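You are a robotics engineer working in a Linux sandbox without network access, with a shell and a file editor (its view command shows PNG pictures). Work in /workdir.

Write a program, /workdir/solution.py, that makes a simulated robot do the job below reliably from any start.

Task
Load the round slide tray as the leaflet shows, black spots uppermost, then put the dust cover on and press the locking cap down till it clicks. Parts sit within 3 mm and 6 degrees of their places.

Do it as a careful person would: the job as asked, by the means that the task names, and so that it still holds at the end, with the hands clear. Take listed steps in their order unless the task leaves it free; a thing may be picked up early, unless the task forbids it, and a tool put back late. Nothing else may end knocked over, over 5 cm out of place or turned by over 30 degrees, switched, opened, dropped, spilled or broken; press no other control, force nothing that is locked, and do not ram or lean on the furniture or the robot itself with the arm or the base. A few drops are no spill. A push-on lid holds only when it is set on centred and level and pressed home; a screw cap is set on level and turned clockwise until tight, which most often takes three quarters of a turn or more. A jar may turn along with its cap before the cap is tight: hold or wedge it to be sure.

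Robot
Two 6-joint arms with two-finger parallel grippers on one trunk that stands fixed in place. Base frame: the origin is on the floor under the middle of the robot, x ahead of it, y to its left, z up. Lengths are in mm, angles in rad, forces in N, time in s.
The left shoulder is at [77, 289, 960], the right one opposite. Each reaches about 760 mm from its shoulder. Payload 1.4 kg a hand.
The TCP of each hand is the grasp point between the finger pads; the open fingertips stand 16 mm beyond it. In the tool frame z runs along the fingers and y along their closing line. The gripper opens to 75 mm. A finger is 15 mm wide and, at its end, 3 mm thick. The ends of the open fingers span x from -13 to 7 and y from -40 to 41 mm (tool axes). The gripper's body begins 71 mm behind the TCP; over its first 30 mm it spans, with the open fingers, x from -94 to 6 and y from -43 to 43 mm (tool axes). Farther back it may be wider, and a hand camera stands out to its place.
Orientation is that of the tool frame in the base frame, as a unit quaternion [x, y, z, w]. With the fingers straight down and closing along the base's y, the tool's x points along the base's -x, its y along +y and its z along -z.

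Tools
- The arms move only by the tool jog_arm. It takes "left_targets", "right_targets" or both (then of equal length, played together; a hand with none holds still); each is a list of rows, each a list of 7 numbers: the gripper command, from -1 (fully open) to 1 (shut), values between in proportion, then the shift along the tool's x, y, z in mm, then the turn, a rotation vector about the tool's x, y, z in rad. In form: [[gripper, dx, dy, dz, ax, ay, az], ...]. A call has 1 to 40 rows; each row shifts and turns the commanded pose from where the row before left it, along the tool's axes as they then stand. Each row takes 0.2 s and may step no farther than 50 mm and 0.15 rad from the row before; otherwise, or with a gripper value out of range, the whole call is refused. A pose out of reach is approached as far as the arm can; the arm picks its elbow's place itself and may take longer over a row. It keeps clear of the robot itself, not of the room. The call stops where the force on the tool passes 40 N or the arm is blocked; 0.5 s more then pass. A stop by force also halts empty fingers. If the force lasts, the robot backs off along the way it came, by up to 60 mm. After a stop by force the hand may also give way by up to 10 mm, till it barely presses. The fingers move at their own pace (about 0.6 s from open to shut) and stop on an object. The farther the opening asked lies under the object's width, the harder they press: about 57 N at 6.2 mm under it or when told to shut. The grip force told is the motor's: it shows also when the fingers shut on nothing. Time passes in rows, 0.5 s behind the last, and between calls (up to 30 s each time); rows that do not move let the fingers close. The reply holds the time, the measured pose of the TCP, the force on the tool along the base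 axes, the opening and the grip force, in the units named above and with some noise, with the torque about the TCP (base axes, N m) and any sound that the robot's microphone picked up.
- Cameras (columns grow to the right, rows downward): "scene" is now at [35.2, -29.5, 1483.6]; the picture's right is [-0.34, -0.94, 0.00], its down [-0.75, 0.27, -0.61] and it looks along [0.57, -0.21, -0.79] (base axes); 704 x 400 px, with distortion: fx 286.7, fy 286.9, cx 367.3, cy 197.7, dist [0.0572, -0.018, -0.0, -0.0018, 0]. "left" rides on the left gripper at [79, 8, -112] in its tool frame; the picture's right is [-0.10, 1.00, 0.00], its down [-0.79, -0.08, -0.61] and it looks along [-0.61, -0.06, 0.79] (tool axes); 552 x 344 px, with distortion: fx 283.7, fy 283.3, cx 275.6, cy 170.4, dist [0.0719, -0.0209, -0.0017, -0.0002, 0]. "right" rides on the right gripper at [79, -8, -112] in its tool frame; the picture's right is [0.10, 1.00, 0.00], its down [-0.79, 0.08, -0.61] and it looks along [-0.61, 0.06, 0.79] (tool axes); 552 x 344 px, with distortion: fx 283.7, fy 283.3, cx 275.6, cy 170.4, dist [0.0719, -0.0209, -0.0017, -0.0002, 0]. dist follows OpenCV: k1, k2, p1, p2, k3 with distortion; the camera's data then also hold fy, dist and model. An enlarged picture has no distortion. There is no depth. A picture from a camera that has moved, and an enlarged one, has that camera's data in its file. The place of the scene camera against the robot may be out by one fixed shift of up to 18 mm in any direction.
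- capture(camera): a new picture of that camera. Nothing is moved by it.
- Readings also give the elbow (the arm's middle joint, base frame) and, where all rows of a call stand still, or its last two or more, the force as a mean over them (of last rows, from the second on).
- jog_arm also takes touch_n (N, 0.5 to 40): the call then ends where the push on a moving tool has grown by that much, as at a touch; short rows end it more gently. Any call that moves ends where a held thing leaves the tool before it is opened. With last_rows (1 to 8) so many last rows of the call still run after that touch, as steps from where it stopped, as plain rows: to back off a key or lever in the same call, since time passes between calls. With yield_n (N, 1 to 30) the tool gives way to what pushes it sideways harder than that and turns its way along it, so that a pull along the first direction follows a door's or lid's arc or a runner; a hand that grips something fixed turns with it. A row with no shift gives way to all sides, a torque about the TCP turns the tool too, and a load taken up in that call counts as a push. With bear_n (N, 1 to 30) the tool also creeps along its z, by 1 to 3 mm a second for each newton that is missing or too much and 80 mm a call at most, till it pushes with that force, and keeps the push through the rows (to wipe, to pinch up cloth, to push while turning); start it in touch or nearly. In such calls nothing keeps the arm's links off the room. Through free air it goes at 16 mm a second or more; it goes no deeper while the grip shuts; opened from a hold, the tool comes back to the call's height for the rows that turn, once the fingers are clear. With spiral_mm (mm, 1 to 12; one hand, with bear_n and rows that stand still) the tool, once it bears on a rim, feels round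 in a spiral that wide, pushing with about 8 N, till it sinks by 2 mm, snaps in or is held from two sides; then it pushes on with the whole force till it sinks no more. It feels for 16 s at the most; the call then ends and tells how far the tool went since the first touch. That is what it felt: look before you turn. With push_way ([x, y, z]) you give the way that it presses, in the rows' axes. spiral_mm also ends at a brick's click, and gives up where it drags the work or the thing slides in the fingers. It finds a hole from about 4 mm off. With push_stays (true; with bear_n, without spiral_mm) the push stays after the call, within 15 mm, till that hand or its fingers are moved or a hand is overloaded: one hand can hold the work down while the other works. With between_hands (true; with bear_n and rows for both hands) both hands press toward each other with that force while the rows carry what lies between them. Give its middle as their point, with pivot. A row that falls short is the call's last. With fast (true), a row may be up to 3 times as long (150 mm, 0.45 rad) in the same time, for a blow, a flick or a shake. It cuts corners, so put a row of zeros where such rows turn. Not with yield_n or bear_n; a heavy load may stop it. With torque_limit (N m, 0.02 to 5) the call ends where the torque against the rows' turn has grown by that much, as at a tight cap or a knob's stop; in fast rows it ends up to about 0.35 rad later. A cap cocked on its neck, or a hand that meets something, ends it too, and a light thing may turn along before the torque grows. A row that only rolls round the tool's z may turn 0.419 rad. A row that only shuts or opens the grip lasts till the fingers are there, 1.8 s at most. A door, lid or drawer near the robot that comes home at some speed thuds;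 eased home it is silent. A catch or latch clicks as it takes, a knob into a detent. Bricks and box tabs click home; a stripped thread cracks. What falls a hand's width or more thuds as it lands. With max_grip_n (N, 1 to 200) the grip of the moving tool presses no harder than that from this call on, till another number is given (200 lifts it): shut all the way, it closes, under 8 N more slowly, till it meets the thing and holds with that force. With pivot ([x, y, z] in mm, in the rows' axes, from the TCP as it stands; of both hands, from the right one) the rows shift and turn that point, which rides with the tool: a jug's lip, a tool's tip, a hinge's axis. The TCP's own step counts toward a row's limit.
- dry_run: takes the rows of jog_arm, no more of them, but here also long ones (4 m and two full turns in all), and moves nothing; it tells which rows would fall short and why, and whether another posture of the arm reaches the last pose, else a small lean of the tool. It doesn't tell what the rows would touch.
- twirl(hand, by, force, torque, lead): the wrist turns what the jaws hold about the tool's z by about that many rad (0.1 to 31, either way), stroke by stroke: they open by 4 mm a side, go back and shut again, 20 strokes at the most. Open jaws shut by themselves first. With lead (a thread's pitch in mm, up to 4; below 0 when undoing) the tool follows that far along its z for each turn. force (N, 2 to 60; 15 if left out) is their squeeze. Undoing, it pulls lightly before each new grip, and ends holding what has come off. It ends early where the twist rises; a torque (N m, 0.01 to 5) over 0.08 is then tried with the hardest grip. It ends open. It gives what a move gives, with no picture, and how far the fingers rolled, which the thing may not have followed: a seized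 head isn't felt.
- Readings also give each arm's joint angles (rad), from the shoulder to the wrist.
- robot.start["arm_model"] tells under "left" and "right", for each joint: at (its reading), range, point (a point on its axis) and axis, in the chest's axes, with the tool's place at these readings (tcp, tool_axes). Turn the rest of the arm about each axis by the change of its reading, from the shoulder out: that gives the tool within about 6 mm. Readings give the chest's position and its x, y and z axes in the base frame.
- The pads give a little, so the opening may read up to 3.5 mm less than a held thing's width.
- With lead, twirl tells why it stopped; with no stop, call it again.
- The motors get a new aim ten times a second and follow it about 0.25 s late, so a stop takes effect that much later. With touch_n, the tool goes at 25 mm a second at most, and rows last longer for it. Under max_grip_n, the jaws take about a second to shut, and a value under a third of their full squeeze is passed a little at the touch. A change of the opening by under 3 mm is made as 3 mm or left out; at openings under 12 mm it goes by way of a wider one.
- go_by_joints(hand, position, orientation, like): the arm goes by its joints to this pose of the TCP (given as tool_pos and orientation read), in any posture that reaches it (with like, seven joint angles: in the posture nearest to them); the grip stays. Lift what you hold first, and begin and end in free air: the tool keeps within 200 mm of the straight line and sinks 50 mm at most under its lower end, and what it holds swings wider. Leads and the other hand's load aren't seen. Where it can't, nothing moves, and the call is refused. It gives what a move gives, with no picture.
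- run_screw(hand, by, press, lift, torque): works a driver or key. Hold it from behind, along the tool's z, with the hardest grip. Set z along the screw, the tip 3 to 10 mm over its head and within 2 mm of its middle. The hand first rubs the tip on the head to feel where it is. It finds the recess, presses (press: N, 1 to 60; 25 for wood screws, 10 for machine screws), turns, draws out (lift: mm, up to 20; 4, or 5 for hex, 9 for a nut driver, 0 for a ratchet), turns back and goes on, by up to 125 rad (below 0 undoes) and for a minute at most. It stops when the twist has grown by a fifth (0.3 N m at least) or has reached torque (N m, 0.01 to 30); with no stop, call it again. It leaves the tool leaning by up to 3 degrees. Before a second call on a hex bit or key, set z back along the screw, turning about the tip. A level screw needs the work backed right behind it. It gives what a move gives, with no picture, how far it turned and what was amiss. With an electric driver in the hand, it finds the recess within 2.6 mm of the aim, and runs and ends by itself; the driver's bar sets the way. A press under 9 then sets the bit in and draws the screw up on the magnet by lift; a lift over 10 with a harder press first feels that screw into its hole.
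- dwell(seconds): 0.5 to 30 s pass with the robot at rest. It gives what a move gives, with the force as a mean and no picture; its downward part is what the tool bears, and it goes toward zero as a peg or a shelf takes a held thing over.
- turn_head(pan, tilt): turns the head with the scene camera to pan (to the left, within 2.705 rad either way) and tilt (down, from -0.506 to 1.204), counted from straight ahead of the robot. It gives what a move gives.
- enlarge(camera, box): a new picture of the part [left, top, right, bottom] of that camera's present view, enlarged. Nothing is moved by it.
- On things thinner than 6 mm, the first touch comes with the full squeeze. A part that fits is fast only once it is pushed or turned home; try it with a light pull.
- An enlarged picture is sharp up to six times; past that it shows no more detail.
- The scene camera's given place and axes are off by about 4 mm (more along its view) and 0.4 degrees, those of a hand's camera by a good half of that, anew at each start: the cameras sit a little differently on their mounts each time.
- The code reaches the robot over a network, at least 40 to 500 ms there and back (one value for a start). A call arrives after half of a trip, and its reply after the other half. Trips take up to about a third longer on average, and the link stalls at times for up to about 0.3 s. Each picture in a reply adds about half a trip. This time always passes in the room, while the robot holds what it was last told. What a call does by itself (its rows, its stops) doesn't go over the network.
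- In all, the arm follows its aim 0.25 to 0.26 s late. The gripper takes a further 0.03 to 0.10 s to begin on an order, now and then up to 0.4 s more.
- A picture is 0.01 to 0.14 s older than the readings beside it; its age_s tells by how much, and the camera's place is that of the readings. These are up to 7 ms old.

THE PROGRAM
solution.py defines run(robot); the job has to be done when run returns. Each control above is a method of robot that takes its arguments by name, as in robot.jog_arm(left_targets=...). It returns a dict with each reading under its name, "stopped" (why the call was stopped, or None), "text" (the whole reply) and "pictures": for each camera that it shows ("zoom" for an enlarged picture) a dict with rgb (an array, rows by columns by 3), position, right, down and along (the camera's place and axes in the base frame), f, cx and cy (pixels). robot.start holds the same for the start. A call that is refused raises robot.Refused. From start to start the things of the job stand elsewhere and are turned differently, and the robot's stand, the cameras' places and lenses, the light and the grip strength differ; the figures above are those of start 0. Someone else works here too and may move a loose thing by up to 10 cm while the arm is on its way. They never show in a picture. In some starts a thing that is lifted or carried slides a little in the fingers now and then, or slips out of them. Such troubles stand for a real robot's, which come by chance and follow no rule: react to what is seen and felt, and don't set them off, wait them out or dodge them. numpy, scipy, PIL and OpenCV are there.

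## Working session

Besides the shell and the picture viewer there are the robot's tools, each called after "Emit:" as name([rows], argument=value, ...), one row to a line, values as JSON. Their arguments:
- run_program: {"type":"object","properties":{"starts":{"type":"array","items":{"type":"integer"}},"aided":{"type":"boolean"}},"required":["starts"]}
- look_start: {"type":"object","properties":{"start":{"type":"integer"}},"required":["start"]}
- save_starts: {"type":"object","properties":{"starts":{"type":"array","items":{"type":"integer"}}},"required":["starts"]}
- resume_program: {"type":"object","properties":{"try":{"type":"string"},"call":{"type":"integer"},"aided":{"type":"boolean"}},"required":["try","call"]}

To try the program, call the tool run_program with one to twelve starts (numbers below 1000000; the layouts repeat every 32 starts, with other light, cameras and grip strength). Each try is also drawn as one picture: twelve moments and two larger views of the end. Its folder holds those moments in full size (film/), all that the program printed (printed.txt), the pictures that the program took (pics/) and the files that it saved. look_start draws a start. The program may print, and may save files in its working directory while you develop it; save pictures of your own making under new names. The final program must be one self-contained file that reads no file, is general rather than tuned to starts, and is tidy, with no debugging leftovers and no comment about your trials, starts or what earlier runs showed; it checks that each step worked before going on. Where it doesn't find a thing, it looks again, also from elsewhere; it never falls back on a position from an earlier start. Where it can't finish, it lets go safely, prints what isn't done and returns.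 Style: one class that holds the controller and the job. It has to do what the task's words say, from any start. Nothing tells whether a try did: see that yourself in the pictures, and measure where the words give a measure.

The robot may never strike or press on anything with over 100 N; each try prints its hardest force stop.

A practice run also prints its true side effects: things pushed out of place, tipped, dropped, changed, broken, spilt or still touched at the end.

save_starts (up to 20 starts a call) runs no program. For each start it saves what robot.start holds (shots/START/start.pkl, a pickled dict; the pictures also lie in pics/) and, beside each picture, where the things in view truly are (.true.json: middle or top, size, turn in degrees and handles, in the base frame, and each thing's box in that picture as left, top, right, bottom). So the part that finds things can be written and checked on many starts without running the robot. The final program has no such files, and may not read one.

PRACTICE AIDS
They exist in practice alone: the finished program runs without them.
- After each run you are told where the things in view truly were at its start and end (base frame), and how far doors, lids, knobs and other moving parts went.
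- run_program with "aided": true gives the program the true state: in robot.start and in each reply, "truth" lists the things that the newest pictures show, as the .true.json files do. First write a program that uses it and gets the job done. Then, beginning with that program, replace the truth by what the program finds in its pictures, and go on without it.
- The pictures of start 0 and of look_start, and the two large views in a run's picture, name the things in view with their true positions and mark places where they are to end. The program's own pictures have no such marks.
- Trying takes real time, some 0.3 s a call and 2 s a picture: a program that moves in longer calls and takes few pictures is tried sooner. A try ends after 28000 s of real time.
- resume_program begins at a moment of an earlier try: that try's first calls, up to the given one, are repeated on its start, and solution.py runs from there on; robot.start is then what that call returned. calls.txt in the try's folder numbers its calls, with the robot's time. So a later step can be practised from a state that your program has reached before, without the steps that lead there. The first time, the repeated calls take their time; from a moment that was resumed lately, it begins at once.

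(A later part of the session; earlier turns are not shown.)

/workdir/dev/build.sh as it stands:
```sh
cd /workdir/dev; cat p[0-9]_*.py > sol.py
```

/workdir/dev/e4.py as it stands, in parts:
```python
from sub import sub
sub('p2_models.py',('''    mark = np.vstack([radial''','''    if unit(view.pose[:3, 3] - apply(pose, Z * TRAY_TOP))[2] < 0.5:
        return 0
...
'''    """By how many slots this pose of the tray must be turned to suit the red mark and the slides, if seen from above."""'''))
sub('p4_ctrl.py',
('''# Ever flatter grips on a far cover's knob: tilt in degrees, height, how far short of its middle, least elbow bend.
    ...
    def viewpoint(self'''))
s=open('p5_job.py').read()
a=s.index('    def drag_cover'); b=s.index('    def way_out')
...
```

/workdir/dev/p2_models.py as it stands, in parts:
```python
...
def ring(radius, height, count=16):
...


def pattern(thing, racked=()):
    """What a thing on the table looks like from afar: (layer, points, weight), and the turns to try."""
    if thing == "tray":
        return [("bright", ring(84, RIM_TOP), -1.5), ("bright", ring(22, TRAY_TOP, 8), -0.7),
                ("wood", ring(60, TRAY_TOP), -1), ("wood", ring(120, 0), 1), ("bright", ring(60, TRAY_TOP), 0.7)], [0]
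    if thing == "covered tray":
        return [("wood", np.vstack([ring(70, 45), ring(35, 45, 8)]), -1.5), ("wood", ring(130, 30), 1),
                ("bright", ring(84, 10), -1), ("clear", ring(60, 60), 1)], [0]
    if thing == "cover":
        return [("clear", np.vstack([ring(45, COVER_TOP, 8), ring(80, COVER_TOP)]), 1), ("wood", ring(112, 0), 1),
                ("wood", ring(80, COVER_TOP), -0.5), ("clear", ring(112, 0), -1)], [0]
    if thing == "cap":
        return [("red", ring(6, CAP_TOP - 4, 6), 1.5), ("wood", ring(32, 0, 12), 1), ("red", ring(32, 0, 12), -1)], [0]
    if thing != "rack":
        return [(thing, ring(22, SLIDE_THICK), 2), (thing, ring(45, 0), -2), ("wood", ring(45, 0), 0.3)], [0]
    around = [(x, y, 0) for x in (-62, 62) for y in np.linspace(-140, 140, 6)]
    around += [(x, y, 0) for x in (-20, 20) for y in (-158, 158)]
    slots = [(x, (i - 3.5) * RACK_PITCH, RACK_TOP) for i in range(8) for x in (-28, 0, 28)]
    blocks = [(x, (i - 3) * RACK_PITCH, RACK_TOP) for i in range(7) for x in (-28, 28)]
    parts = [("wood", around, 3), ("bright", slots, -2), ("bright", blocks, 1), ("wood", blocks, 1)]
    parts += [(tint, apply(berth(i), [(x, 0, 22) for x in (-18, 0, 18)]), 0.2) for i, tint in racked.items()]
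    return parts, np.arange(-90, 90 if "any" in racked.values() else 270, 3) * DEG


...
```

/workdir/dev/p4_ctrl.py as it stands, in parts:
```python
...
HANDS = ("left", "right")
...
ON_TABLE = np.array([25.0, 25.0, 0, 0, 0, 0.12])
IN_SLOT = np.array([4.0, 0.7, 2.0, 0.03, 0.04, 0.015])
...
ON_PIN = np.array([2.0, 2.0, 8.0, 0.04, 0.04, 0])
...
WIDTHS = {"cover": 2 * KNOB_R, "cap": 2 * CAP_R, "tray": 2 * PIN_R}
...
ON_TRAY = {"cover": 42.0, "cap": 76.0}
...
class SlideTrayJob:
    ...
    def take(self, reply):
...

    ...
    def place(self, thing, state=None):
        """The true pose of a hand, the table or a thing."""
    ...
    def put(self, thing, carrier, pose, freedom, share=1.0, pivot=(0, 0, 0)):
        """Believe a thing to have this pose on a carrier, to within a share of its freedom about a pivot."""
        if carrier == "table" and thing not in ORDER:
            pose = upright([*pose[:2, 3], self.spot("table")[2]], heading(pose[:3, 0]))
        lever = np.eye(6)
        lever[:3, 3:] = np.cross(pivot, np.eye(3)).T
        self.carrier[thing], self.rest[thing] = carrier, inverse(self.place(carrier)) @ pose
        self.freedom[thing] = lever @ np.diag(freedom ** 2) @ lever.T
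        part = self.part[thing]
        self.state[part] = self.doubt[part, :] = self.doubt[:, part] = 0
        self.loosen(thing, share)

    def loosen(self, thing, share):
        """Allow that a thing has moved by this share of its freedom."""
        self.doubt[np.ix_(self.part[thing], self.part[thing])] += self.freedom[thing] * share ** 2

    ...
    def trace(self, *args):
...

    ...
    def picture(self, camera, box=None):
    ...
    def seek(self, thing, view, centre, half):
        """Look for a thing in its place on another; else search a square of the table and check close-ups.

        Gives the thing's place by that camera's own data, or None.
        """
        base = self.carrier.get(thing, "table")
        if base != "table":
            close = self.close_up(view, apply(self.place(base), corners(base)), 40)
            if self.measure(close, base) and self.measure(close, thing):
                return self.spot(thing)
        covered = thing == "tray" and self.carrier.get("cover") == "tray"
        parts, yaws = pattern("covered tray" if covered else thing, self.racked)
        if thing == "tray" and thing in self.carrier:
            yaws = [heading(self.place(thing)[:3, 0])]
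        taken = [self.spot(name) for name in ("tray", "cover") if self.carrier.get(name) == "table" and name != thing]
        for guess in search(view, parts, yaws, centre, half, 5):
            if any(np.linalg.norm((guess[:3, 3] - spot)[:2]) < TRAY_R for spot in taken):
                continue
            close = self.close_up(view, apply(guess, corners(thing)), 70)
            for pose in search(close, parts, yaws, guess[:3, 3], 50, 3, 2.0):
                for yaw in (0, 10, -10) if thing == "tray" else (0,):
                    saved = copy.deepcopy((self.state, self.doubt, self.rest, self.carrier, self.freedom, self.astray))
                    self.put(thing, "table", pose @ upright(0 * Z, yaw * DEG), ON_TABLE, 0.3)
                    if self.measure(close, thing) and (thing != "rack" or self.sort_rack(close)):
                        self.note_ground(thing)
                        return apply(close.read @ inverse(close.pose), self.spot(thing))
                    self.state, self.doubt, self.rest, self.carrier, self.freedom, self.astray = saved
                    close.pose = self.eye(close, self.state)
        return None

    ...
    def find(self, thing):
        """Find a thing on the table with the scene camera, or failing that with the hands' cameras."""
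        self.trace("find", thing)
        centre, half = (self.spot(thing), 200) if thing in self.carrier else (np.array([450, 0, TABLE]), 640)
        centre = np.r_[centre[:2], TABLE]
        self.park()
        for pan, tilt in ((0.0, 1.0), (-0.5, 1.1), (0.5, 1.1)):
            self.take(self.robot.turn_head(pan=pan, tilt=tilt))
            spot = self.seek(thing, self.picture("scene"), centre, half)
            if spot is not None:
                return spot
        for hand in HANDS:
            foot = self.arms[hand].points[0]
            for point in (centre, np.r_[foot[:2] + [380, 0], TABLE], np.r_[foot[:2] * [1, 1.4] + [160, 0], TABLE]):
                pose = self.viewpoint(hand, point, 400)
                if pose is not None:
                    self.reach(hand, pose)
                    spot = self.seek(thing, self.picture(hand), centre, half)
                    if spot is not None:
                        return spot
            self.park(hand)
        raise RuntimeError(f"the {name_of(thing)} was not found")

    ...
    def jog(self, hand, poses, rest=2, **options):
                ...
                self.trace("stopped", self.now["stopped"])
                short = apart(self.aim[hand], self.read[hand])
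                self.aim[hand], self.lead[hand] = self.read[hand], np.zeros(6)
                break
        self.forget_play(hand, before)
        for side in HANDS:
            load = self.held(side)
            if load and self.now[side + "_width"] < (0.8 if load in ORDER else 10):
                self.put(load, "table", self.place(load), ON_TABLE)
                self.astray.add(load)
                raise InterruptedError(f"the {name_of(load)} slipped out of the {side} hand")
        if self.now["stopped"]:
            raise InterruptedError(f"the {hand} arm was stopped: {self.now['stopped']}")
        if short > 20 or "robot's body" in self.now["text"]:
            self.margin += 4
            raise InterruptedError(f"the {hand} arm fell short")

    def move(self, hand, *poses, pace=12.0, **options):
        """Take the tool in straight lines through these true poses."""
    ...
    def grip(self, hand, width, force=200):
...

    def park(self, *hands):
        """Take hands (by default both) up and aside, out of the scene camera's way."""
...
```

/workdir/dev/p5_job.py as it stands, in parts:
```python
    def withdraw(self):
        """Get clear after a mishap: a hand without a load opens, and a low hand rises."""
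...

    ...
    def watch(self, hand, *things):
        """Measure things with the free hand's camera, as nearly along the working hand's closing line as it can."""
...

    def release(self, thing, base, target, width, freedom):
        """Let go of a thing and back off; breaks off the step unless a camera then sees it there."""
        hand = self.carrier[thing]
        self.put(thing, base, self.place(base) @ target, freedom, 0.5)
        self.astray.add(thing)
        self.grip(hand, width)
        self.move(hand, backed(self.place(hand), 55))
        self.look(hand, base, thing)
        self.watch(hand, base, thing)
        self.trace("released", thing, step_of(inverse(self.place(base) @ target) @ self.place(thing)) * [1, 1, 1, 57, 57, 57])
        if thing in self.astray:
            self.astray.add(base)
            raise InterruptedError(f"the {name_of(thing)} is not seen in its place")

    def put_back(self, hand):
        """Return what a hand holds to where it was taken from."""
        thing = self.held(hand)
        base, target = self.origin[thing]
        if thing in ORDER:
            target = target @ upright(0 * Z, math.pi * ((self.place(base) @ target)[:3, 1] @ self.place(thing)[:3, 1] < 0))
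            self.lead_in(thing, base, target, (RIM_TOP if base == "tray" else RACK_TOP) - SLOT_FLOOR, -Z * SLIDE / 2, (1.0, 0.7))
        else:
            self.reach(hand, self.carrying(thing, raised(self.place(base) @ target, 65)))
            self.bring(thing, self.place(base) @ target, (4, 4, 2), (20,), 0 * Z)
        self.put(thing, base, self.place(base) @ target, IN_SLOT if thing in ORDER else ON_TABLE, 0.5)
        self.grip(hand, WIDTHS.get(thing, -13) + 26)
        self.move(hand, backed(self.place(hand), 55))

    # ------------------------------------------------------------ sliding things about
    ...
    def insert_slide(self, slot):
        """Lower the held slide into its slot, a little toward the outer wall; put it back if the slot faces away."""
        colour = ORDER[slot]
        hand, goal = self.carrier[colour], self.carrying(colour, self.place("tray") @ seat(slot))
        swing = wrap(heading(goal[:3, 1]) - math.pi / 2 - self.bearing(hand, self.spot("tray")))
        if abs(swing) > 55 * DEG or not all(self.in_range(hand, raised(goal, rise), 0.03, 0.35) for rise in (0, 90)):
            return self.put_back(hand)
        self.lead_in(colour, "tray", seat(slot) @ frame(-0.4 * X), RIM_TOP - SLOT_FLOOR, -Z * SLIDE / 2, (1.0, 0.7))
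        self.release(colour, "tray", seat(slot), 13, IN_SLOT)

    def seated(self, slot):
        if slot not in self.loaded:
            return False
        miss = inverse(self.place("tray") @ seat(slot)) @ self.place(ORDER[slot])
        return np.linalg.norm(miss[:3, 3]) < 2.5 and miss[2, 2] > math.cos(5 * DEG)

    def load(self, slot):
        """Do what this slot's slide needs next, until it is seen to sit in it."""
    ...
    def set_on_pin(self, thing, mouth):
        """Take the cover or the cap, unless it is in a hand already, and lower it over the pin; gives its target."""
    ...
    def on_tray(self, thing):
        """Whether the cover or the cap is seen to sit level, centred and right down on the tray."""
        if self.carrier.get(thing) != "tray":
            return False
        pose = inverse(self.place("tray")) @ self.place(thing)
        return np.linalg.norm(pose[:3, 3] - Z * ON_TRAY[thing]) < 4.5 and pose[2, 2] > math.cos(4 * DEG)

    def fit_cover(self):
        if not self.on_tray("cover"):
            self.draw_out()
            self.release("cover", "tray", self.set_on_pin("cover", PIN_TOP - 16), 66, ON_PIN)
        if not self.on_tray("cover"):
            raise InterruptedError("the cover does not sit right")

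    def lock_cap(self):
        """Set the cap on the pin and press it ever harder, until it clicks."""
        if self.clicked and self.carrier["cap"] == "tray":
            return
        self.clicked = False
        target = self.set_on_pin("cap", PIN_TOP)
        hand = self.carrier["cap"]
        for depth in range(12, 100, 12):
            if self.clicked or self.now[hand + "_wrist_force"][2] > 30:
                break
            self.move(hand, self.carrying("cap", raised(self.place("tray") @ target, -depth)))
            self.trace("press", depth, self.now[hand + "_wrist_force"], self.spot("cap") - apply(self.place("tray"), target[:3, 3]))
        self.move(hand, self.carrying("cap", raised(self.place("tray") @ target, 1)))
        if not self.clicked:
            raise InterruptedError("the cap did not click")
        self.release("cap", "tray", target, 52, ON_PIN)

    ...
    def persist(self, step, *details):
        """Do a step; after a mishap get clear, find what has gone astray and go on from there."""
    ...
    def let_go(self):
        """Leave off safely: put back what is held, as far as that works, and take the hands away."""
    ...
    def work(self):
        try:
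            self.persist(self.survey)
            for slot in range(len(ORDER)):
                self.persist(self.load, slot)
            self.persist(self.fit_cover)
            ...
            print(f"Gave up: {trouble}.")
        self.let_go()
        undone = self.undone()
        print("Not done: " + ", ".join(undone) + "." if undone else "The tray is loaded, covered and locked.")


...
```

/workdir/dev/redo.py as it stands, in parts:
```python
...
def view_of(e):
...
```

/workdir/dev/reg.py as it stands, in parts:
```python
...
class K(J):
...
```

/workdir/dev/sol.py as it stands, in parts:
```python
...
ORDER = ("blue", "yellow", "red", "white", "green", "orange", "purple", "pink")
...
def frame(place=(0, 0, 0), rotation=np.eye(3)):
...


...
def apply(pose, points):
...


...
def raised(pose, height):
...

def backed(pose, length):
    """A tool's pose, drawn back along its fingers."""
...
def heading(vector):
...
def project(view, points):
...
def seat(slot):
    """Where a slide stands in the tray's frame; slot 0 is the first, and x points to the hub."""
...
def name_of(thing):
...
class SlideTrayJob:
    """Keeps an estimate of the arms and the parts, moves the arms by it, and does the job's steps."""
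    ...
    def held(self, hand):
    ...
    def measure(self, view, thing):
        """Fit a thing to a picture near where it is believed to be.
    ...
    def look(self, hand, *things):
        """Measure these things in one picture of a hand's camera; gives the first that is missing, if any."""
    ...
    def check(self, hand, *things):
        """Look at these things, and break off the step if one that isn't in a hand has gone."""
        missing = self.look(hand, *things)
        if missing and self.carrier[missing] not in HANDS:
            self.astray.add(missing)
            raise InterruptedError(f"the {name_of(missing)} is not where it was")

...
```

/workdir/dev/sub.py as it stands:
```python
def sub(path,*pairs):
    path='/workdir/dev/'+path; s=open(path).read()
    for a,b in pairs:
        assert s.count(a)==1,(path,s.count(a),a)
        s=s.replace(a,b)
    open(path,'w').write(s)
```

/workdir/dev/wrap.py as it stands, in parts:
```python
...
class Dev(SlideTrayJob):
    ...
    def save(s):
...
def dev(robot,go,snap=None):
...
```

```bash
cd /workdir/dev && python3 - <<'E'
from sub import sub
sub('p4_ctrl.py',
('''                self.put(load, "table", self.place(load), ON_TABLE)
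                self.astray.add(load)
''','''                self.lose(load)
'''),
('''    def loosen(self, thing, share):''','''    def stand(self, thing, base, target):
        """Believe a thing that a hand has left to stand with this pose on a base, and mark it to be looked for."""
        freedom = IN_SLOT if thing in ORDER else ON_TABLE if base == "table" else ON_PIN
        self.put(thing, base, self.place(base) @ target, freedom, 0.5)
        self.astray.add(thing)

    def lose(self, thing):
        """Believe a thing that has slipped to be in its place on the tray if it was over it, else where it came from."""
        target = seat(ORDER.index(thing)) if thing in ORDER else frame(Z * ON_TRAY[thing])
        over = np.linalg.norm((apply(self.place("tray"), target[:3, 3]) - self.spot(thing))[:2]) < 12
        self.stand(thing, *(("tray", target) if over else self.origin[thing]))

    def loosen(self, thing, share):'''),
('''        if carrier == "table" and thing not in ORDER:''','''        if carrier == "table":'''),
('''                return self.spot(thing)
        covered =''','''                return self.spot(thing)
        if thing in ORDER:
            return None
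        covered ='''),
('''        """Find a thing on the table with the scene camera, or failing that with the hands' cameras."""
        self.trace("find", thing)
        centre, half = (self.spot(thing), 200) if thing in self.carrier else (np.array([450, 0, TABLE]), 640)
        centre = np.r_[centre[:2], TABLE]
        self.park()
        for pan, tilt in ((0.0, 1.0), (-0.5, 1.1), (0.5, 1.1)):
            self.take(self.robot.turn_head(pan=pan, tilt=tilt))
            spot = self.seek(thing, self.picture("scene"), centre, half)
            if spot is not None:
                return spot
        for hand in HANDS:
''','''        """Find a thing with the scene camera, first near where it was, or failing that with the hands' cameras."""
        self.trace("find", thing)
        squares = [(np.r_[self.spot(thing)[:2], TABLE], 200)] if thing in self.carrier else []
        squares += [] if thing in ORDER else [(np.array([450, 0, TABLE]), 640)]
        self.park()
        for (centre, half), (pan, tilt) in itertools.product(squares, ((0.0, 1.0), (-0.5, 1.1), (0.5, 1.1))):
            self.take(self.robot.turn_head(pan=pan, tilt=tilt))
            spot = self.seek(thing, self.picture("scene"), centre, half)
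            if spot is not None:
                return spot
        centre, half = squares[0]
        for hand in HANDS:
'''))
sub('p2_models.py',('''    if thing != "rack":
        return [(thing, ring(22, SLIDE_THICK), 2), (thing, ring(45, 0), -2), ("wood", ring(45, 0), 0.3)], [0]
''',''))
sub('p5_job.py',
('''    def release(self, thing, base, target, width, freedom):
        """Let go of a thing and back off; breaks off the step unless a camera then sees it there."""
        hand = self.carrier[thing]
        self.put(thing, base, self.place(base) @ target, freedom, 0.5)
        self.astray.add(thing)
        self.grip(hand, width)
''','''    def release(self, thing, base, target):
        """Let go of a thing and back off; breaks off the step unless a camera then sees it there."""
        hand = self.carrier[thing]
        self.stand(thing, base, target)
        self.grip(hand, 13 if thing in ORDER else WIDTHS[thing] + 26)
'''),
('''        self.put(thing, base, self.place(base) @ target, IN_SLOT if thing in ORDER else ON_TABLE, 0.5)
        self.grip(hand, WIDTHS.get(thing, -13) + 26)
        self.move(hand, backed(self.place(hand), 55))
''','''        self.release(thing, base, target)
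'''),
('self.release(colour, "tray", seat(slot), 13, IN_SLOT)','self.release(colour, "tray", seat(slot))'),
('self.release("cover", "tray", self.set_on_pin("cover", PIN_TOP - 16), 66, ON_PIN)','self.release("cover", "tray", self.set_on_pin("cover", PIN_TOP - 16))'),
('self.release("cap", "tray", target, 52, ON_PIN)','self.release("cap", "tray", target)'),
)
E
grep -n "def release" -A16 p5_job.py; grep -n "def let_go" -A12 p5_job.py; cat reg.py
```

```text
84:    def release(self, thing, base, target):
85-        """Let go of a thing and back off; breaks off the step unless a camera then sees it there."""
86-        hand = self.carrier[thing]
87-        self.stand(thing, base, target)
88-        self.grip(hand, 13 if thing in ORDER else WIDTHS[thing] + 26)
89-        self.move(hand, backed(self.place(hand), 55))
90-        self.look(hand, base, thing)
91-        self.watch(hand, base, thing)
92-        self.trace("released", thing, step_of(inverse(self.place(base) @ target) @ self.place(thing)) * [1, 1, 1, 57, 57, 57])
93-        if thing in self.astray:
94-            self.astray.add(base)
95-            raise InterruptedError(f"the {name_of(thing)} is not seen in its place")
96-
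97-    def put_back(self, hand):
98-        """Return what a hand holds to where it was taken from."""
99-        thing = self.held(hand)
100-        base, target = self.origin[thing]
506:    def let_go(self):
507-        """Leave off safely: put back what is held, as far as that works, and take the hands away."""
508-        for hand in HANDS:
509-            try:
510-                if self.held(hand):
511-                    self.persist(self.put_back, hand)
512-                self.withdraw()
513-                self.park(hand)
514-            except (RuntimeError, InterruptedError, self.robot.Refused) as trouble:
515-                print(f"The {hand} hand could not get clear: {trouble}.")
516-
517-    def undone(self):
518-        steps = [f"loading the {colour} slide" for slot, colour in enumerate(ORDER) if not self.seated(slot)]
import sys,os
os.environ['OMP_NUM_THREADS']='1'; os.environ['OPENBLAS_NUM_THREADS']='1'
from redo import *
from multiprocessing import Pool
cv2.setNumThreads(1)
class K(J):
    def trace(s,kind,*a):
        if kind=='fit': s.cur.update(n=a[2].agree,share=a[2].share,d=step_of(inverse(s.place(a[1]))@a[2].pose))
        if kind=='surprise': s.cur.setdefault('sur',a[1])
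def one(arg):
    d,only=arg; out=[]
    try: L=pickle.load(open(d+'/log.pkl','rb'))
    except Exception: return out
    for i,e in enumerate(L):
        things=e['tag'].split()[1:]
        if not things or (only and not set(things)&set(only)): continue
        j=K(e); v=view_of(e)
        if any(t not in j.carrier or t in j.astray and j.carrier[t]=='table' for t in things) or len(set(things))<len(things) or v.camera=='scene': continue
        for t in things:
            j.cur=dict(run=d.split('/')[-1],i=i,thing=t,cam=v.camera,car=j.carrier[t],own=j.carrier[t]==v.camera)
            j.cur['ok']=j.measure(v,t); out.append(j.cur)
    return out
if __name__=='__main__':
    ds=[d for r in sys.argv[2].split(',') for d in sorted(glob.glob(f'/workdir/runs/{r}'))]
    with Pool(2) as p: R=sum(p.map(one,[(d,sys.argv[3:]) for d in ds],1),[])
    pickle.dump(R,open(f'/tmp/reg_{sys.argv[1]}.pkl','wb')); print(len(R))
```

```bash
cd /workdir/dev && python3 - <<'E'
from sub import sub
sub('p5_job.py',
('''        hand = self.carrier[thing]
        self.stand(thing, base, target)
''','''        hand, things = self.carrier[thing], [thing] if base == "table" else [base, thing]
        self.stand(thing, base, target)
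'''),
('''        self.look(hand, base, thing)
        self.watch(hand, base, thing)
        self.trace("released"''','''        self.look(hand, *things)
        self.watch(hand, *things)
        self.trace("released"'''),
('''            self.astray.add(base)
            raise InterruptedError(f"the {name_of(thing)} is not seen''','''            self.astray.update(things)
            raise InterruptedError(f"the {name_of(thing)} is not seen'''),
('''        """Return what a hand holds to where it was taken from."""
        thing = self.held(hand)
''','''        """Return what a hand holds, if anything, to where it was taken from."""
        thing = self.held(hand)
        if thing is None:
            return
'''),
('''        for hand in HANDS:
            try:
                if self.held(hand):
                    self.persist(self.put_back, hand)
                self.withdraw()
''','''        for hand in HANDS:
            try:
                self.astray.clear()
                self.persist(self.put_back, hand)
                self.withdraw()
'''),
('''        self.let_go()
        undone = self.undone()
''','''        undone = self.undone()
        self.let_go()
'''),
('''        if slot not in self.loaded:
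            return False''','''        if slot not in self.loaded or ORDER[slot] in self.astray:
            return False'''),
('''        if self.carrier.get(thing) != "tray":
            return False''','''        if self.carrier.get(thing) != "tray" or thing in self.astray:
            return False'''),
)
E
sh build.sh; cat > t43.py <<'E'
# false positives: cover / cap / slide believed on the tray where there is none
from reg import *
def fp(d):
    out=[]
    L=pickle.load(open(d+'/log.pkl','rb'))
    for i,e in enumerate(L):
        if 'tray' not in e['tag']: continue
        j=K(e)
        if 'cap' not in j.carrier or any(j.held(h) for h in HANDS): continue
        n=len(j.loaded)
        th='cap' if j.carrier['cover']=='tray' else 'cover' if n>=7 else ORDER[n]
        if j.carrier[th]=='tray': continue
        v=view_of(e); j.cur={}
        if not j.measure(v,'tray'): continue
        j.stand(th,'tray',seat(n) if th in ORDER else frame(Z*ON_TRAY[th])); j.cur={}
        ok=j.measure(v,th); out.append((th if th not in ORDER else 'slide',v.camera=='scene',ok,j.cur.get('share',0),d[-12:],i,th))
    return out
with Pool(2) as p: R=sum(p.map(fp,sorted(glob.glob('/workdir/runs/0[34][0578]_start*')),1),[])
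for k in ('cover','cap','slide'):
    for sc in (0,1):
        r=[x for x in R if x[0]==k and x[1]==sc]
        if r: print(k,'scene' if sc else 'hand',len(r),'true',sum(x[2]==True for x in r),np.round(np.percentile([x[3] for x in r],[50,90,100]),2),[x[4:] for x in r if x[2]][:8])
E
time python3 t43.py
```

```text
cover hand 105 true 0 [0.15 0.23 0.42] []
cover scene 1 true 0 [0.15 0.15 0.15] []
cap hand 51 true 0 [0.   0.   0.13] []
cap scene 3 true 0 [0. 0. 0.] []
slide hand 428 true 2 [0.   0.33 0.61] [('/038_start76', 55, 'white'), ('040_start104', 41, 'white')]
slide scene 3 true 0 [0.18 0.23 0.24] []
real	0m59.840s
user	1m53.215s
sys	0m2.048s
```

```bash
cd /workdir/dev && ls ../runs/040_start99/*.pkl | xargs -n1 basename | tr '\n' ' '; cat > x3.py <<'E'
import sys; sys.path.insert(0,'/workdir/dev')
from wrap import *
def drop(j,thing):
    h=j.carrier[thing]; print('DROP',thing,j.spot(thing))
    g=1-(WIDTHS.get(thing,0)+14)/37.5
    j.robot.jog_arm(**{h+'_targets':[[g,0,0,0,0,0,0]]*3}); j.robot.jog_arm(**{h+'_targets':[[1,0,0,0,0,0,0]]*4})
def arm(plan):
    # plan: list of (thing, when)
    def due(thing,when):
        if plan and plan[0]==(thing,when): plan.pop(0); return True
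    bring,lead_in,move=SlideTrayJob.bring,SlideTrayJob.lead_in,SlideTrayJob.move
    def b(j,thing,pose,within,gaps,point):
        out=bring(j,thing,pose,within,gaps,point)
        if gaps==(5,) and due(thing,'mouth') or gaps==(12,) and due(thing,'hover'): drop(j,thing)
        return out
    def l(j,thing,*a):
        if due(thing,'lift'): drop(j,thing)
        if due(thing,'low'): j.move(j.carrier[thing],raised(j.place(j.carrier[thing]),-55)); drop(j,thing)
        return lead_in(j,thing,*a)
    Dev.bring,Dev.lead_in=b,l
def finish(j):
    try:
        for s in range(8): j.persist(j.load,s)
        j.persist(j.fit_cover); j.persist(j.lock_cap)
    except RuntimeError as e: print('GAVE UP',e)
    print(j.undone()); j.let_go()
E
cat > ../solution.py <<'E'
import sys; sys.path.insert(0,'/workdir/dev')
from x3 import *
import glob
arm([('pink','low'),('pink','mouth'),('cover','lift'),('cover','mouth'),('cap','low'),('cap','mouth')])
def run(robot): dev(robot,finish,glob.glob('/workdir/runs/040_start99/snap_*_slot7.pkl')[0])
E
```

```text
log.pkl snap_107_slot2.pkl snap_133_slot3.pkl snap_179_slot4.pkl snap_206_slot5.pkl snap_235_slot6.pkl snap_280_slot7.pkl snap_306_cover.pkl snap_31_slot0.pkl snap_334_cap.pkl snap_79_slot1.pkl 
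```

Emit:
resume_program(try="runs/040_start99", call=280)

```text
start 99: the program ran to its end; ended at 656 s after 131 calls; force stops 0; side effects: none; picture: runs/041_start99/film.png
truly, at the start (base frame, mm): round slide tray middle [466.0, -107.0, 784.0], turned 4.0 degrees; blue slide middle [512.0, 143.0, 771.0], turned -89.0 degrees; yellow slide middle [510.0, 251.0, 771.0], turned -89.0 degrees; red slide middle [514.0, 71.0, 771.0], turned -89.0 degrees; white slide middle [508.0, 323.0, 771.0], turned -89.0 degrees; green slide middle [511.0, 215.0, 771.0], turned -89.0 degrees; orange slide middle [513.0, 107.0, 771.0], turned -89.0 degrees; purple slide middle [509.0, 287.0, 771.0], turned -89.0 degrees; pink slide middle [512.0, 179.0, 771.0], turned -89.0 degrees; dust cover middle [447.0, -388.0, 757.0], turned 17.0 degrees; locking cap middle [320.0, -184.0, 750.0], turned -154.0 degrees; slide sorter middle [511.0, 197.0, 751.0], turned -89.0 degrees; slide leaflet middle [709.0, 179.0, 873.0], turned -81.0 degrees
truly, at the end (base frame, mm): round slide tray middle [463.0, -112.0, 784.0], turned 73.0 degrees; blue slide middle [518.0, -129.0, 771.0], turned 73.0 degrees; yellow slide middle [502.0, -154.0, 771.0], turned 43.0 degrees; red slide middle [476.0, -168.0, 771.0], turned 13.0 degrees; white slide middle [446.0, -167.0, 771.0], turned -17.0 degrees; green slide middle [422.0, -151.0, 771.0], turned -47.0 degrees; orange slide middle [407.0, -125.0, 771.0], turned -77.0 degrees; purple slide middle [408.0, -96.0, 771.0], turned -107.0 degrees; pink slide middle [424.0, -71.0, 771.0], turned -137.0 degrees; dust cover middle [463.0, -113.0, 799.0], turned 56.0 degrees; locking cap middle [463.0, -112.0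, 828.0], turned -154.0 degrees; black divider middle [395.0, 630.0, 756.0], turned -90.0 degrees; front cover middle [485.0, 630.0, 756.0], turned -90.0 degrees
```

```bash
cd /workdir/runs/041_start99 && grep -v "settle\|MARK" trace.txt | cut -c1-125
```

```text
[280] t=457.1 plan pink left 25.0 0.0 None
#0 left rack n=184 share=1.00 [ 0.1  0.5 -0.3] [ 0.2 -0.   0. ]
#0 left pink n=34 share=1.00 [ 0.1 -0.1  0. ] [ 0.1  0.  -0.1]
[288] t=473.2 gripped pink 2.0
#1 left rack n=158 share=0.96 [ 0.1  0.6 -0.1] [ 0.2 -0.   0.1]
DROP pink [504.2 177.4 785.9]
#2 left tray n=156 share=0.87 [-0.4  0.  -0.1] [-0.   0.1  0.1]
#2 left pink n=19 share=0.79 [ 0.9 -0.1  0.6] [-0.1 -0.2  0. ]
#3 right tray n=74 share=0.81 [-1.4  0.5 -0.4] [ 0.   0.1 -2.9]
    surprise 0 43
#3 right pink n=54 share=0.93 [-0.2  0.8  3.2] [ 0.1 -0.8  0. ]
#4 left tray n=120 share=0.90 [1.5 0.8 0.7] [0.  0.  2.8]
    surprise 0 35
#4 left pink n=24 share=1.00 [ 1.6 -0.1  1.4] [-0.  -0.4  0. ]
DROP pink [412.6 -72.6 803.1]
[305] t=501.1 MISHAP the pink slide slipped out of the left hand
Mishap: the pink slide slipped out of the left hand.
[310] t=504.7 find pink
#9 scene tray n=198 share=0.92 [ 0.7  0.9 -0.1] [-0.   0.1  0.1]
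#9 scene pink n=33 share=1.00 [ 0.4 -0.1 -0.1] [-0.3 -0.   0.1]
[315] t=516.2 plan cover right 15.0
#10 right cover n=58 share=1.00 [-2.6 -5.1 -0.4] [-0.4  0.  -0.5]
#11 right cover n=55 share=0.98 [-0.3 -1.6  0.5] [-0.4  0.1 -0.1]
[325] t=529.8 gripped cover 39.6
DROP cover [ 430.6 -390.5  796.4]
[329] t=538.8 MISHAP the cover slipped out of the right hand
Mishap: the cover slipped out of the right hand.
[332] t=538.8 find cover
#16 scene tray n=201 share=0.93 [0.2 0.1 0.1] [-0.  0. -0.]
#16 scene cover n=11 share=0.12 [ 1.2 -0.3  7.4] [0.  0.6 0. ]
#17 scene cover n=11 share=0.12 [ 20.7 -12.7   0.1] [-0.  -0.1 -0. ]
#17 scene cover n=11 share=0.12 [ 50.6 -10.7   0.2] [-0.  -0.1 -0. ]
#17 scene cover n=12 share=0.13 [54.6 35.4  0.2] [-0.  -0.1  0. ]
#18 scene cover n=88 share=0.92 [  6.3 -30.4   0.1] [ 0.1  0.  -2.6]
[338] t=544.9 plan cover right 15.0
#19 right cover n=57 share=0.98 [-0.5 -2.8 -0. ] [-0.3  0.  -0.1]
#20 right cover n=56 share=0.98 [-0.4 -1.3  0.2] [-0.4  0.1 -0. ]
[347] t=558.7 gripped cover 39.8
#21 right tray n=122 share=0.75 [-0.2  0.4  0.2] [0.1 0.2 0.2]
#21 right cover n=26 share=0.49 [-0.2  0.1 -0. ] [-0.7  0.2 -0. ]
#22 left tray n=120 share=0.84 [ 0.6 -1.6  0.7] [-0.1 -0.2 -0.3]
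#22 left cover n=55 share=0.66 [ 0.4  1.2 -0.6] [-0.4  0.2 -0. ]
#23 right tray n=102 share=0.73 [ 0.6 -0.5  0.1] [ 0.1  0.1 -0.1]
#23 right cover n=34 share=0.63 [-0.5  0.   0.3] [-0.4 -0.1 -0. ]
DROP cover [ 451.2 -111.   815.6]
[361] t=582.1 MISHAP the cover slipped out of the right hand
Mishap: the cover slipped out of the right hand.
[366] t=586.2 find cover
#28 scene tray n=186 share=0.87 [ 0.3  0.1 -0.2] [ 0.  0. -0.]
#28 scene cover n=95 share=1.00 [-0.9 -0.   1.9] [ 0.  -0.1 -0. ]
[371] t=597.3 plan cap right 15.0
#29 right cap n=48 share=0.94 [1.1 1.1 0.3] [ 0.  0. -0.]
#30 right cap n=49 share=0.96 [ 0.  -0.7  0.3] [-0. -0. -0.]
[381] t=611.5 gripped cap 24.8
DROP cap [ 306.5 -180.8  749. ]
#31 right tray n=108 share=0.72 [-0.7 -0.  -0. ] [ 0.2 -0.  -0.1]
#31 right cap n=42 share=0.82 [-0.4  0.3 -5.3] [ 0.8  0.  -0. ]
#32 left tray n=108 share=0.82 [ 0.2 -1.8  0.1] [ 0.   0.1 -0.1]
#32 left cap n=30 share=0.94 [ 3.1  1.1 -2.6] [-0.1 -0.3  0. ]
#33 right tray n=89 share=0.86 [ 0.3  0.8 -0.9] [ 0.1  0.  -0. ]
#33 right cap n=43 share=0.84 [ 0.8  0.  -1.1] [-0.3 -0.5  0. ]
DROP cap [ 450.8 -111.1  834.1]
[398] t=639.9 MISHAP the cap slipped out of the right hand
Mishap: the cap slipped out of the right hand.
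   TEXT 403 heard: snap
[403] t=644.1 find cap
#38 scene tray n=185 share=0.86 [ 0.2  0.2 -0.1] [-0.   0.1  0.1]
#38 scene cap n=51 share=1.00 [0.  0.1 0.6] [-0.6  0.  -0. ]
[]
left off [ 0.6 -0.3  0.5  2.9  2.1 -4.4] gain% [-0.4  0.2 -0.5 -0.  -0.4 -0.2] foot [-0.9 -2.8  1.4] mount [ 1.1 -1.6 -0.8] [
right off [ 0.1  0.1  0.7  2.2  0.3 -3.1] gain% [-0.3  0.1 -0.2  0.2  0.5 -0.3] foot [ 0.3  2.9 -1.4] mount [ 2.1  0.8 -3.2] 
scene [ 0.8 11.1 -3. ] table [0.1]
cpu 5.992773343 clock 655.2 calls 411 pics 42
```

```bash
cd /workdir/dev && cat > ../solution.py <<'E'
import sys; sys.path.insert(0,'/workdir/dev')
from sol import *
from PIL import Image
def run(robot):
    j=SlideTrayJob(robot); j.park(); robot.turn_head(pan=0.1,tilt=0.8)
    r=robot.capture(camera='scene')
    t=[t for t in r['truth'] if t['name']=='slide leaflet'][0]
    box=[v for k,v in t.items() if 'box' in k][0]; print(t)
    if isinstance(box,dict): box=box['scene']
    l,tp,rt,b=box; w=max(rt-l,(b-tp)*1.76); cx,cy=(l+rt)/2,(tp+b)/2
    bx=[int(max(0,cx-w/2)),int(max(0,cy-w/3.52)),int(min(704,cx+w/2)),int(min(400,cy+w/3.52))]
    Image.fromarray(robot.enlarge(camera='scene',box=bx)['pictures']['zoom']['rgb']).save('leaf.png')
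E
```

```text
(no output)
```

Emit:
run_program(starts=[128,137,141,143], aided=true)

```text
start 128: the program crashed; ended at 9 s after 4 calls; force stops 0; side effects: none; picture: runs/042_start128/film.png
truly, at the start (base frame, mm): round slide tray middle [635.0, -96.0, 784.0], turned -56.0 degrees; blue slide middle [429.0, 7.0, 771.0], turned -60.0 degrees; yellow slide middle [375.0, 101.0, 771.0], turned -60.0 degrees; red slide middle [465.0, -55.0, 771.0], turned -60.0 degrees; white slide middle [339.0, 163.0, 771.0], turned -60.0 degrees; green slide middle [393.0, 69.0, 771.0], turned -60.0 degrees; orange slide middle [447.0, -24.0, 771.0], turned -60.0 degrees; purple slide middle [357.0, 132.0, 771.0], turned -60.0 degrees; pink slide middle [411.0, 38.0, 771.0], turned -60.0 degrees; dust cover middle [799.0, -282.0, 757.0], turned 28.0 degrees; locking cap middle [533.0, -191.0, 750.0], turned 95.0 degrees; slide sorter middle [402.0, 54.0, 751.0], turned -60.0 degrees; slide leaflet middle [570.0, 330.0, 873.0], turned -51.0 degrees
truly, at the end (base frame, mm): round slide tray middle [635.0, -96.0, 784.0], turned -56.0 degrees; blue slide middle [429.0, 7.0, 771.0], turned -60.0 degrees; yellow slide middle [375.0, 101.0, 771.0], turned -60.0 degrees; red slide middle [465.0, -55.0, 771.0], turned -60.0 degrees; white slide middle [339.0, 163.0, 771.0], turned -60.0 degrees; green slide middle [393.0, 69.0, 771.0], turned -60.0 degrees; orange slide middle [447.0, -24.0, 771.0], turned -60.0 degrees; purple slide middle [357.0, 132.0, 771.0], turned -60.0 degrees; pink slide middle [411.0, 38.0, 771.0], turned -60.0 degrees; dust cover middle [799.0, -282.0, 757.0], turned 28.0 degrees; locking cap middle [533.0, -191.0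, 750.0], turned 95.0 degrees; blue ticket pad middle [206.0, 532.0, 758.0], turned -45.0 degrees; front cover middle [145.0, 470.0, 756.0], turned -45.0 degrees; ribbed board middle [85.0, 530.0, 747.0], turned -45.0 degrees; box leaflet middle [220.0, 750.0, 873.0], turned 135.0 degrees
Traceback (most recent call last):
  File "solution.py", line 7, in run
    t=[t for t in r['truth'] if t['name']=='slide leaflet'][0]
      ~~~~~~~~~~~~~~~~~~~~~~~~~~~~~~~~~~~~~~~~~~~~~~~~~~~~~^^^
IndexError: list index out of range

start 137: the program crashed; ended at 9 s after 4 calls; force stops 0; side effects: none; picture: runs/042_start137/film.png
truly, at the start (base frame, mm): round slide tray middle [553.0, -170.0, 784.0], turned -100.0 degrees; blue slide middle [513.0, 117.0, 771.0], turned -110.0 degrees; yellow slide middle [550.0, 218.0, 771.0], turned -110.0 degrees; red slide middle [487.0, 50.0, 771.0], turned -110.0 degrees; white slide middle [575.0, 286.0, 771.0], turned -110.0 degrees; green slide middle [538.0, 185.0, 771.0], turned -110.0 degrees; orange slide middle [500.0, 83.0, 771.0], turned -110.0 degrees; purple slide middle [563.0, 252.0, 771.0], turned -110.0 degrees; pink slide middle [525.0, 151.0, 771.0], turned -110.0 degrees; dust cover middle [525.0, -546.0, 757.0], turned -24.0 degrees; locking cap middle [419.0, -319.0, 750.0], turned -9.0 degrees; black divider middle [445.0, 580.0, 756.0], turned -90.0 degrees; front cover middle [535.0, 580.0, 756.0], turned -90.0 degrees; yellow ticket pad middle [448.0, 750.0, 758.0], turned -90.0 degrees; ribbed board middle [535.0, 665.0, 747.0], turned -90.0 degrees; slide sorter middle [531.0, 168.0, 751.0], turned -110.0 degrees
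truly, at the end (base frame, mm): round slide tray middle [553.0, -170.0, 784.0], turned -100.0 degrees; blue slide middle [513.0, 117.0, 771.0], turned -110.0 degrees; yellow slide middle [550.0, 218.0, 771.0], turned -110.0 degrees; red slide middle [487.0, 50.0, 771.0], turned -110.0 degrees; white slide middle [575.0, 286.0, 771.0], turned -110.0 degrees; green slide middle [538.0, 185.0, 771.0], turned -110.0 degrees; orange slide middle [500.0, 83.0, 771.0], turned -110.0 degrees; purple slide middle [563.0, 252.0, 771.0], turned -110.0 degrees; pink slide middle [525.0, 151.0, 771.0], turned -110.0 degrees; dust cover middle [525.0, -546.0, 757.0], turned -24.0 degrees; locking cap middle [419.0, -319.0, 750.0], turned -9.0 degrees; black divider middle [445.0, 580.0, 756.0], turned -90.0 degrees
Traceback (most recent call last):
  File "solution.py", line 7, in run
    t=[t for t in r['truth'] if t['name']=='slide leaflet'][0]
      ~~~~~~~~~~~~~~~~~~~~~~~~~~~~~~~~~~~~~~~~~~~~~~~~~~~~~^^^
IndexError: list index out of range

start 141: the program crashed; ended at 9 s after 4 calls; force stops 0; side effects: none; picture: runs/042_start141/film.png
truly, at the start (base frame, mm): round slide tray middle [378.0, -191.0, 784.0], turned 61.0 degrees; blue slide middle [537.0, 69.0, 771.0], turned -75.0 degrees; yellow slide middle [508.0, 173.0, 771.0], turned -75.0 degrees; red slide middle [556.0, 0.0, 771.0], turned -75.0 degrees; white slide middle [489.0, 243.0, 771.0], turned -75.0 degrees; green slide middle [518.0, 139.0, 771.0], turned -75.0 degrees; orange slide middle [547.0, 34.0, 771.0], turned -75.0 degrees; purple slide middle [499.0, 208.0, 771.0], turned -75.0 degrees; pink slide middle [527.0, 104.0, 771.0], turned -75.0 degrees; dust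 cover middle [478.0, -460.0, 757.0], turned -100.0 degrees; locking cap middle [564.0, -172.0, 750.0], turned 158.0 degrees; black divider middle [395.0, 580.0, 756.0], turned -90.0 degrees; front cover middle [485.0, 580.0, 756.0], turned -90.0 degrees; ribbed board middle [485.0, 665.0, 747.0], turned -90.0 degrees; yellow ticket pad middle [398.0, 750.0, 758.0], turned -90.0 degrees; blue ticket pad middle [572.0, 580.0, 758.0], turned -90.0 degrees
truly, at the end (base frame, mm): round slide tray middle [378.0, -191.0, 784.0], turned 61.0 degrees; blue slide middle [537.0, 69.0, 771.0], turned -75.0 degrees; yellow slide middle [508.0, 173.0, 771.0], turned -75.0 degrees; red slide middle [556.0, 0.0, 771.0], turned -75.0 degrees; white slide middle [489.0, 243.0, 771.0], turned -75.0 degrees; green slide middle [518.0, 139.0, 771.0], turned -75.0 degrees; orange slide middle [547.0, 34.0, 771.0], turned -75.0 degrees; purple slide middle [499.0, 208.0, 771.0], turned -75.0 degrees; pink slide middle [527.0, 104.0, 771.0], turned -75.0 degrees; dust cover middle [478.0, -460.0, 757.0], turned -100.0 degrees; locking cap middle [564.0, -172.0, 750.0], turned 158.0 degrees; black divider middle [395.0, 580.0, 756.0], turned -90.0 degrees; front cover middle [485.0, 580.0, 756.0], turned -90.0 degrees
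Traceback (most recent call last):
  File "solution.py", line 7, in run
    t=[t for t in r['truth'] if t['name']=='slide leaflet'][0]
      ~~~~~~~~~~~~~~~~~~~~~~~~~~~~~~~~~~~~~~~~~~~~~~~~~~~~~^^^
IndexError: list index out of range

start 143: the program crashed; ended at 9 s after 4 calls; force stops 0; side effects: none; picture: runs/042_start143/film.png
truly, at the start (base frame, mm): round slide tray middle [430.0, -194.0, 784.0], turned -112.0 degrees; blue slide middle [519.0, 61.0, 771.0], turned -153.0 degrees; yellow slide middle [615.0, 111.0, 771.0], turned -153.0 degrees; red slide middle [455.0, 28.0, 771.0], turned -153.0 degrees; white slide middle [678.0, 144.0, 771.0], turned -153.0 degrees; green slide middle [583.0, 95.0, 771.0], turned -153.0 degrees; orange slide middle [487.0, 45.0, 771.0], turned -153.0 degrees; purple slide middle [646.0, 128.0, 771.0], turned -153.0 degrees; pink slide middle [551.0, 78.0, 771.0], turned -153.0 degrees; dust cover middle [184.0, -435.0, 757.0], turned -61.0 degrees; locking cap middle [249.0, -286.0, 750.0], turned 90.0 degrees; type leaflet middle [468.0, -503.0, 873.0], turned 45.0 degrees; slide sorter middle [567.0, 86.0, 751.0], turned -153.0 degrees
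truly, at the end (base frame, mm): round slide tray middle [430.0, -194.0, 784.0], turned -112.0 degrees; blue slide middle [519.0, 61.0, 771.0], turned -153.0 degrees; yellow slide middle [615.0, 111.0, 771.0], turned -153.0 degrees; red slide middle [455.0, 28.0, 771.0], turned -153.0 degrees; white slide middle [678.0, 144.0, 771.0], turned -153.0 degrees; green slide middle [583.0, 95.0, 771.0], turned -153.0 degrees; orange slide middle [487.0, 45.0, 771.0], turned -153.0 degrees; purple slide middle [646.0, 128.0, 771.0], turned -153.0 degrees; pink slide middle [551.0, 78.0, 771.0], turned -153.0 degrees; dust cover middle [184.0, -435.0, 757.0], turned -61.0 degrees; locking cap middle [249.0, -286.0, 750.0], turned 90.0 degrees; type leaflet middle [468.0, -503.0, 873.0], turned 45.0 degrees
Traceback (most recent call last):
  File "solution.py", line 7, in run
    t=[t for t in r['truth'] if t['name']=='slide leaflet'][0]
      ~~~~~~~~~~~~~~~~~~~~~~~~~~~~~~~~~~~~~~~~~~~~~~~~~~~~~^^^
IndexError: list index out of range
```

```bash
cd /workdir/dev && cat > ../solution.py <<'E'
import sys; sys.path.insert(0,'/workdir/dev')
from sol import *
from PIL import Image
def run(robot):
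    t=[t for t in robot.start['truth'] if t['name']=='round slide tray'][0]
    x=[v for k,v in t.items() if k in('middle','centre')][0][0]
    p=np.array({635:(570,330),553:(745,130),378:(695,130),430:(830,-130)}[round(x)]+(873,),float)
    j=SlideTrayJob(robot); j.park(); robot.turn_head(pan=heading(p),tilt=0.75)
    v=j.picture('scene'); cx,cy=project(v,p); w=270
    bx=[int(cx-w/2),int(cy-w/3.52),int(cx+w/2),int(cy+w/3.52)]
    Image.fromarray(robot.enlarge(camera='scene',box=bx)['pictures']['zoom']['rgb']).save('leaf.png')
E
```

```text
(no output)
```

Emit:
run_program(starts=[128,137,143], aided=true)

```text
start 128: the program ran to its end; ended at 10 s after 5 calls; force stops 0; side effects: none; picture: runs/043_start128/film.png
truly, at the start (base frame, mm): round slide tray middle [635.0, -96.0, 784.0], turned -56.0 degrees; blue slide middle [429.0, 7.0, 771.0], turned -60.0 degrees; yellow slide middle [375.0, 101.0, 771.0], turned -60.0 degrees; red slide middle [465.0, -55.0, 771.0], turned -60.0 degrees; white slide middle [339.0, 163.0, 771.0], turned -60.0 degrees; green slide middle [393.0, 69.0, 771.0], turned -60.0 degrees; orange slide middle [447.0, -24.0, 771.0], turned -60.0 degrees; purple slide middle [357.0, 132.0, 771.0], turned -60.0 degrees; pink slide middle [411.0, 38.0, 771.0], turned -60.0 degrees; dust cover middle [799.0, -282.0, 757.0], turned 28.0 degrees; locking cap middle [533.0, -191.0, 750.0], turned 95.0 degrees; slide sorter middle [402.0, 54.0, 751.0], turned -60.0 degrees; slide leaflet middle [570.0, 330.0, 873.0], turned -51.0 degrees
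truly, at the end (base frame, mm): round slide tray middle [635.0, -96.0, 784.0], turned -56.0 degrees; blue slide middle [429.0, 7.0, 771.0], turned -60.0 degrees; yellow slide middle [375.0, 101.0, 771.0], turned -60.0 degrees; red slide middle [465.0, -55.0, 771.0], turned -60.0 degrees; white slide middle [339.0, 163.0, 771.0], turned -60.0 degrees; green slide middle [393.0, 69.0, 771.0], turned -60.0 degrees; orange slide middle [447.0, -24.0, 771.0], turned -60.0 degrees; purple slide middle [357.0, 132.0, 771.0], turned -60.0 degrees; pink slide middle [411.0, 38.0, 771.0], turned -60.0 degrees; dust cover middle [799.0, -282.0, 757.0], turned 28.0 degrees; locking cap middle [533.0, -191.0, 750.0], turned 95.0 degrees; blue ticket pad middle [206.0, 532.0, 758.0], turned -45.0 degrees; front cover middle [145.0, 470.0, 756.0], turned -45.0 degrees; ribbed board middle [85.0, 530.0, 747.0], turned -45.0 degrees; box leaflet middle [220.0, 750.0, 873.0], turned 135.0 degrees; green ticket pad middle [25.0, 590.0, 758.0], turned -45.0 degrees

start 137: the program ran to its end; ended at 9 s after 5 calls; force stops 0; side effects: none; picture: runs/043_start137/film.png
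truly, at the start (base frame, mm): round slide tray middle [553.0, -170.0, 784.0], turned -100.0 degrees; blue slide middle [513.0, 117.0, 771.0], turned -110.0 degrees; yellow slide middle [550.0, 218.0, 771.0], turned -110.0 degrees; red slide middle [487.0, 50.0, 771.0], turned -110.0 degrees; white slide middle [575.0, 286.0, 771.0], turned -110.0 degrees; green slide middle [538.0, 185.0, 771.0], turned -110.0 degrees; orange slide middle [500.0, 83.0, 771.0], turned -110.0 degrees; purple slide middle [563.0, 252.0, 771.0], turned -110.0 degrees; pink slide middle [525.0, 151.0, 771.0], turned -110.0 degrees; dust cover middle [525.0, -546.0, 757.0], turned -24.0 degrees; locking cap middle [419.0, -319.0, 750.0], turned -9.0 degrees; black divider middle [445.0, 580.0, 756.0], turned -90.0 degrees; front cover middle [535.0, 580.0, 756.0], turned -90.0 degrees; yellow ticket pad middle [448.0, 750.0, 758.0], turned -90.0 degrees; ribbed board middle [535.0, 665.0, 747.0], turned -90.0 degrees; slide sorter middle [531.0, 168.0, 751.0], turned -110.0 degrees
truly, at the end (base frame, mm): round slide tray middle [553.0, -170.0, 784.0], turned -100.0 degrees; blue slide middle [513.0, 117.0, 771.0], turned -110.0 degrees; yellow slide middle [550.0, 218.0, 771.0], turned -110.0 degrees; red slide middle [487.0, 50.0, 771.0], turned -110.0 degrees; white slide middle [575.0, 286.0, 771.0], turned -110.0 degrees; green slide middle [538.0, 185.0, 771.0], turned -110.0 degrees; orange slide middle [500.0, 83.0, 771.0], turned -110.0 degrees; purple slide middle [563.0, 252.0, 771.0], turned -110.0 degrees; pink slide middle [525.0, 151.0, 771.0], turned -110.0 degrees; dust cover middle [525.0, -546.0, 757.0], turned -24.0 degrees; locking cap middle [419.0, -319.0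, 750.0], turned -9.0 degrees; black divider middle [445.0, 580.0, 756.0], turned -90.0 degrees

start 143: the program ran to its end; ended at 9 s after 5 calls; force stops 0; side effects: none; picture: runs/043_start143/film.png
truly, at the start (base frame, mm): round slide tray middle [430.0, -194.0, 784.0], turned -112.0 degrees; blue slide middle [519.0, 61.0, 771.0], turned -153.0 degrees; yellow slide middle [615.0, 111.0, 771.0], turned -153.0 degrees; red slide middle [455.0, 28.0, 771.0], turned -153.0 degrees; white slide middle [678.0, 144.0, 771.0], turned -153.0 degrees; green slide middle [583.0, 95.0, 771.0], turned -153.0 degrees; orange slide middle [487.0, 45.0, 771.0], turned -153.0 degrees; purple slide middle [646.0, 128.0, 771.0], turned -153.0 degrees; pink slide middle [551.0, 78.0, 771.0], turned -153.0 degrees; dust cover middle [184.0, -435.0, 757.0], turned -61.0 degrees; locking cap middle [249.0, -286.0, 750.0], turned 90.0 degrees; type leaflet middle [468.0, -503.0, 873.0], turned 45.0 degrees; slide sorter middle [567.0, 86.0, 751.0], turned -153.0 degrees
truly, at the end (base frame, mm): round slide tray middle [430.0, -194.0, 784.0], turned -112.0 degrees; blue slide middle [519.0, 61.0, 771.0], turned -153.0 degrees; yellow slide middle [615.0, 111.0, 771.0], turned -153.0 degrees; red slide middle [455.0, 28.0, 771.0], turned -153.0 degrees; white slide middle [678.0, 144.0, 771.0], turned -153.0 degrees; green slide middle [583.0, 95.0, 771.0], turned -153.0 degrees; orange slide middle [487.0, 45.0, 771.0], turned -153.0 degrees; purple slide middle [646.0, 128.0, 771.0], turned -153.0 degrees; pink slide middle [551.0, 78.0, 771.0], turned -153.0 degrees; dust cover middle [184.0, -435.0, 757.0], turned -61.0 degrees; locking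 cap middle [249.0, -286.0, 750.0], turned 90.0 degrees; type leaflet middle [468.0, -503.0, 873.0], turned 45.0 degrees
```

```bash
cd /workdir && python3 -c "
from PIL import Image
import glob
fs=sorted(glob.glob('runs/043_start*/leaf.png')); ims=[Image.open(f) for f in fs]; print([i.size for i in ims])
W=Image.new('RGB',(1056,600*len(ims)))
for k,i in enumerate(ims): W.paste(i.resize((1056,600),Image.LANCZOS),(0,600*k))
W.save('pics/a.png')"
```

```text
[(704, 397), (704, 397), (704, 397)]
```

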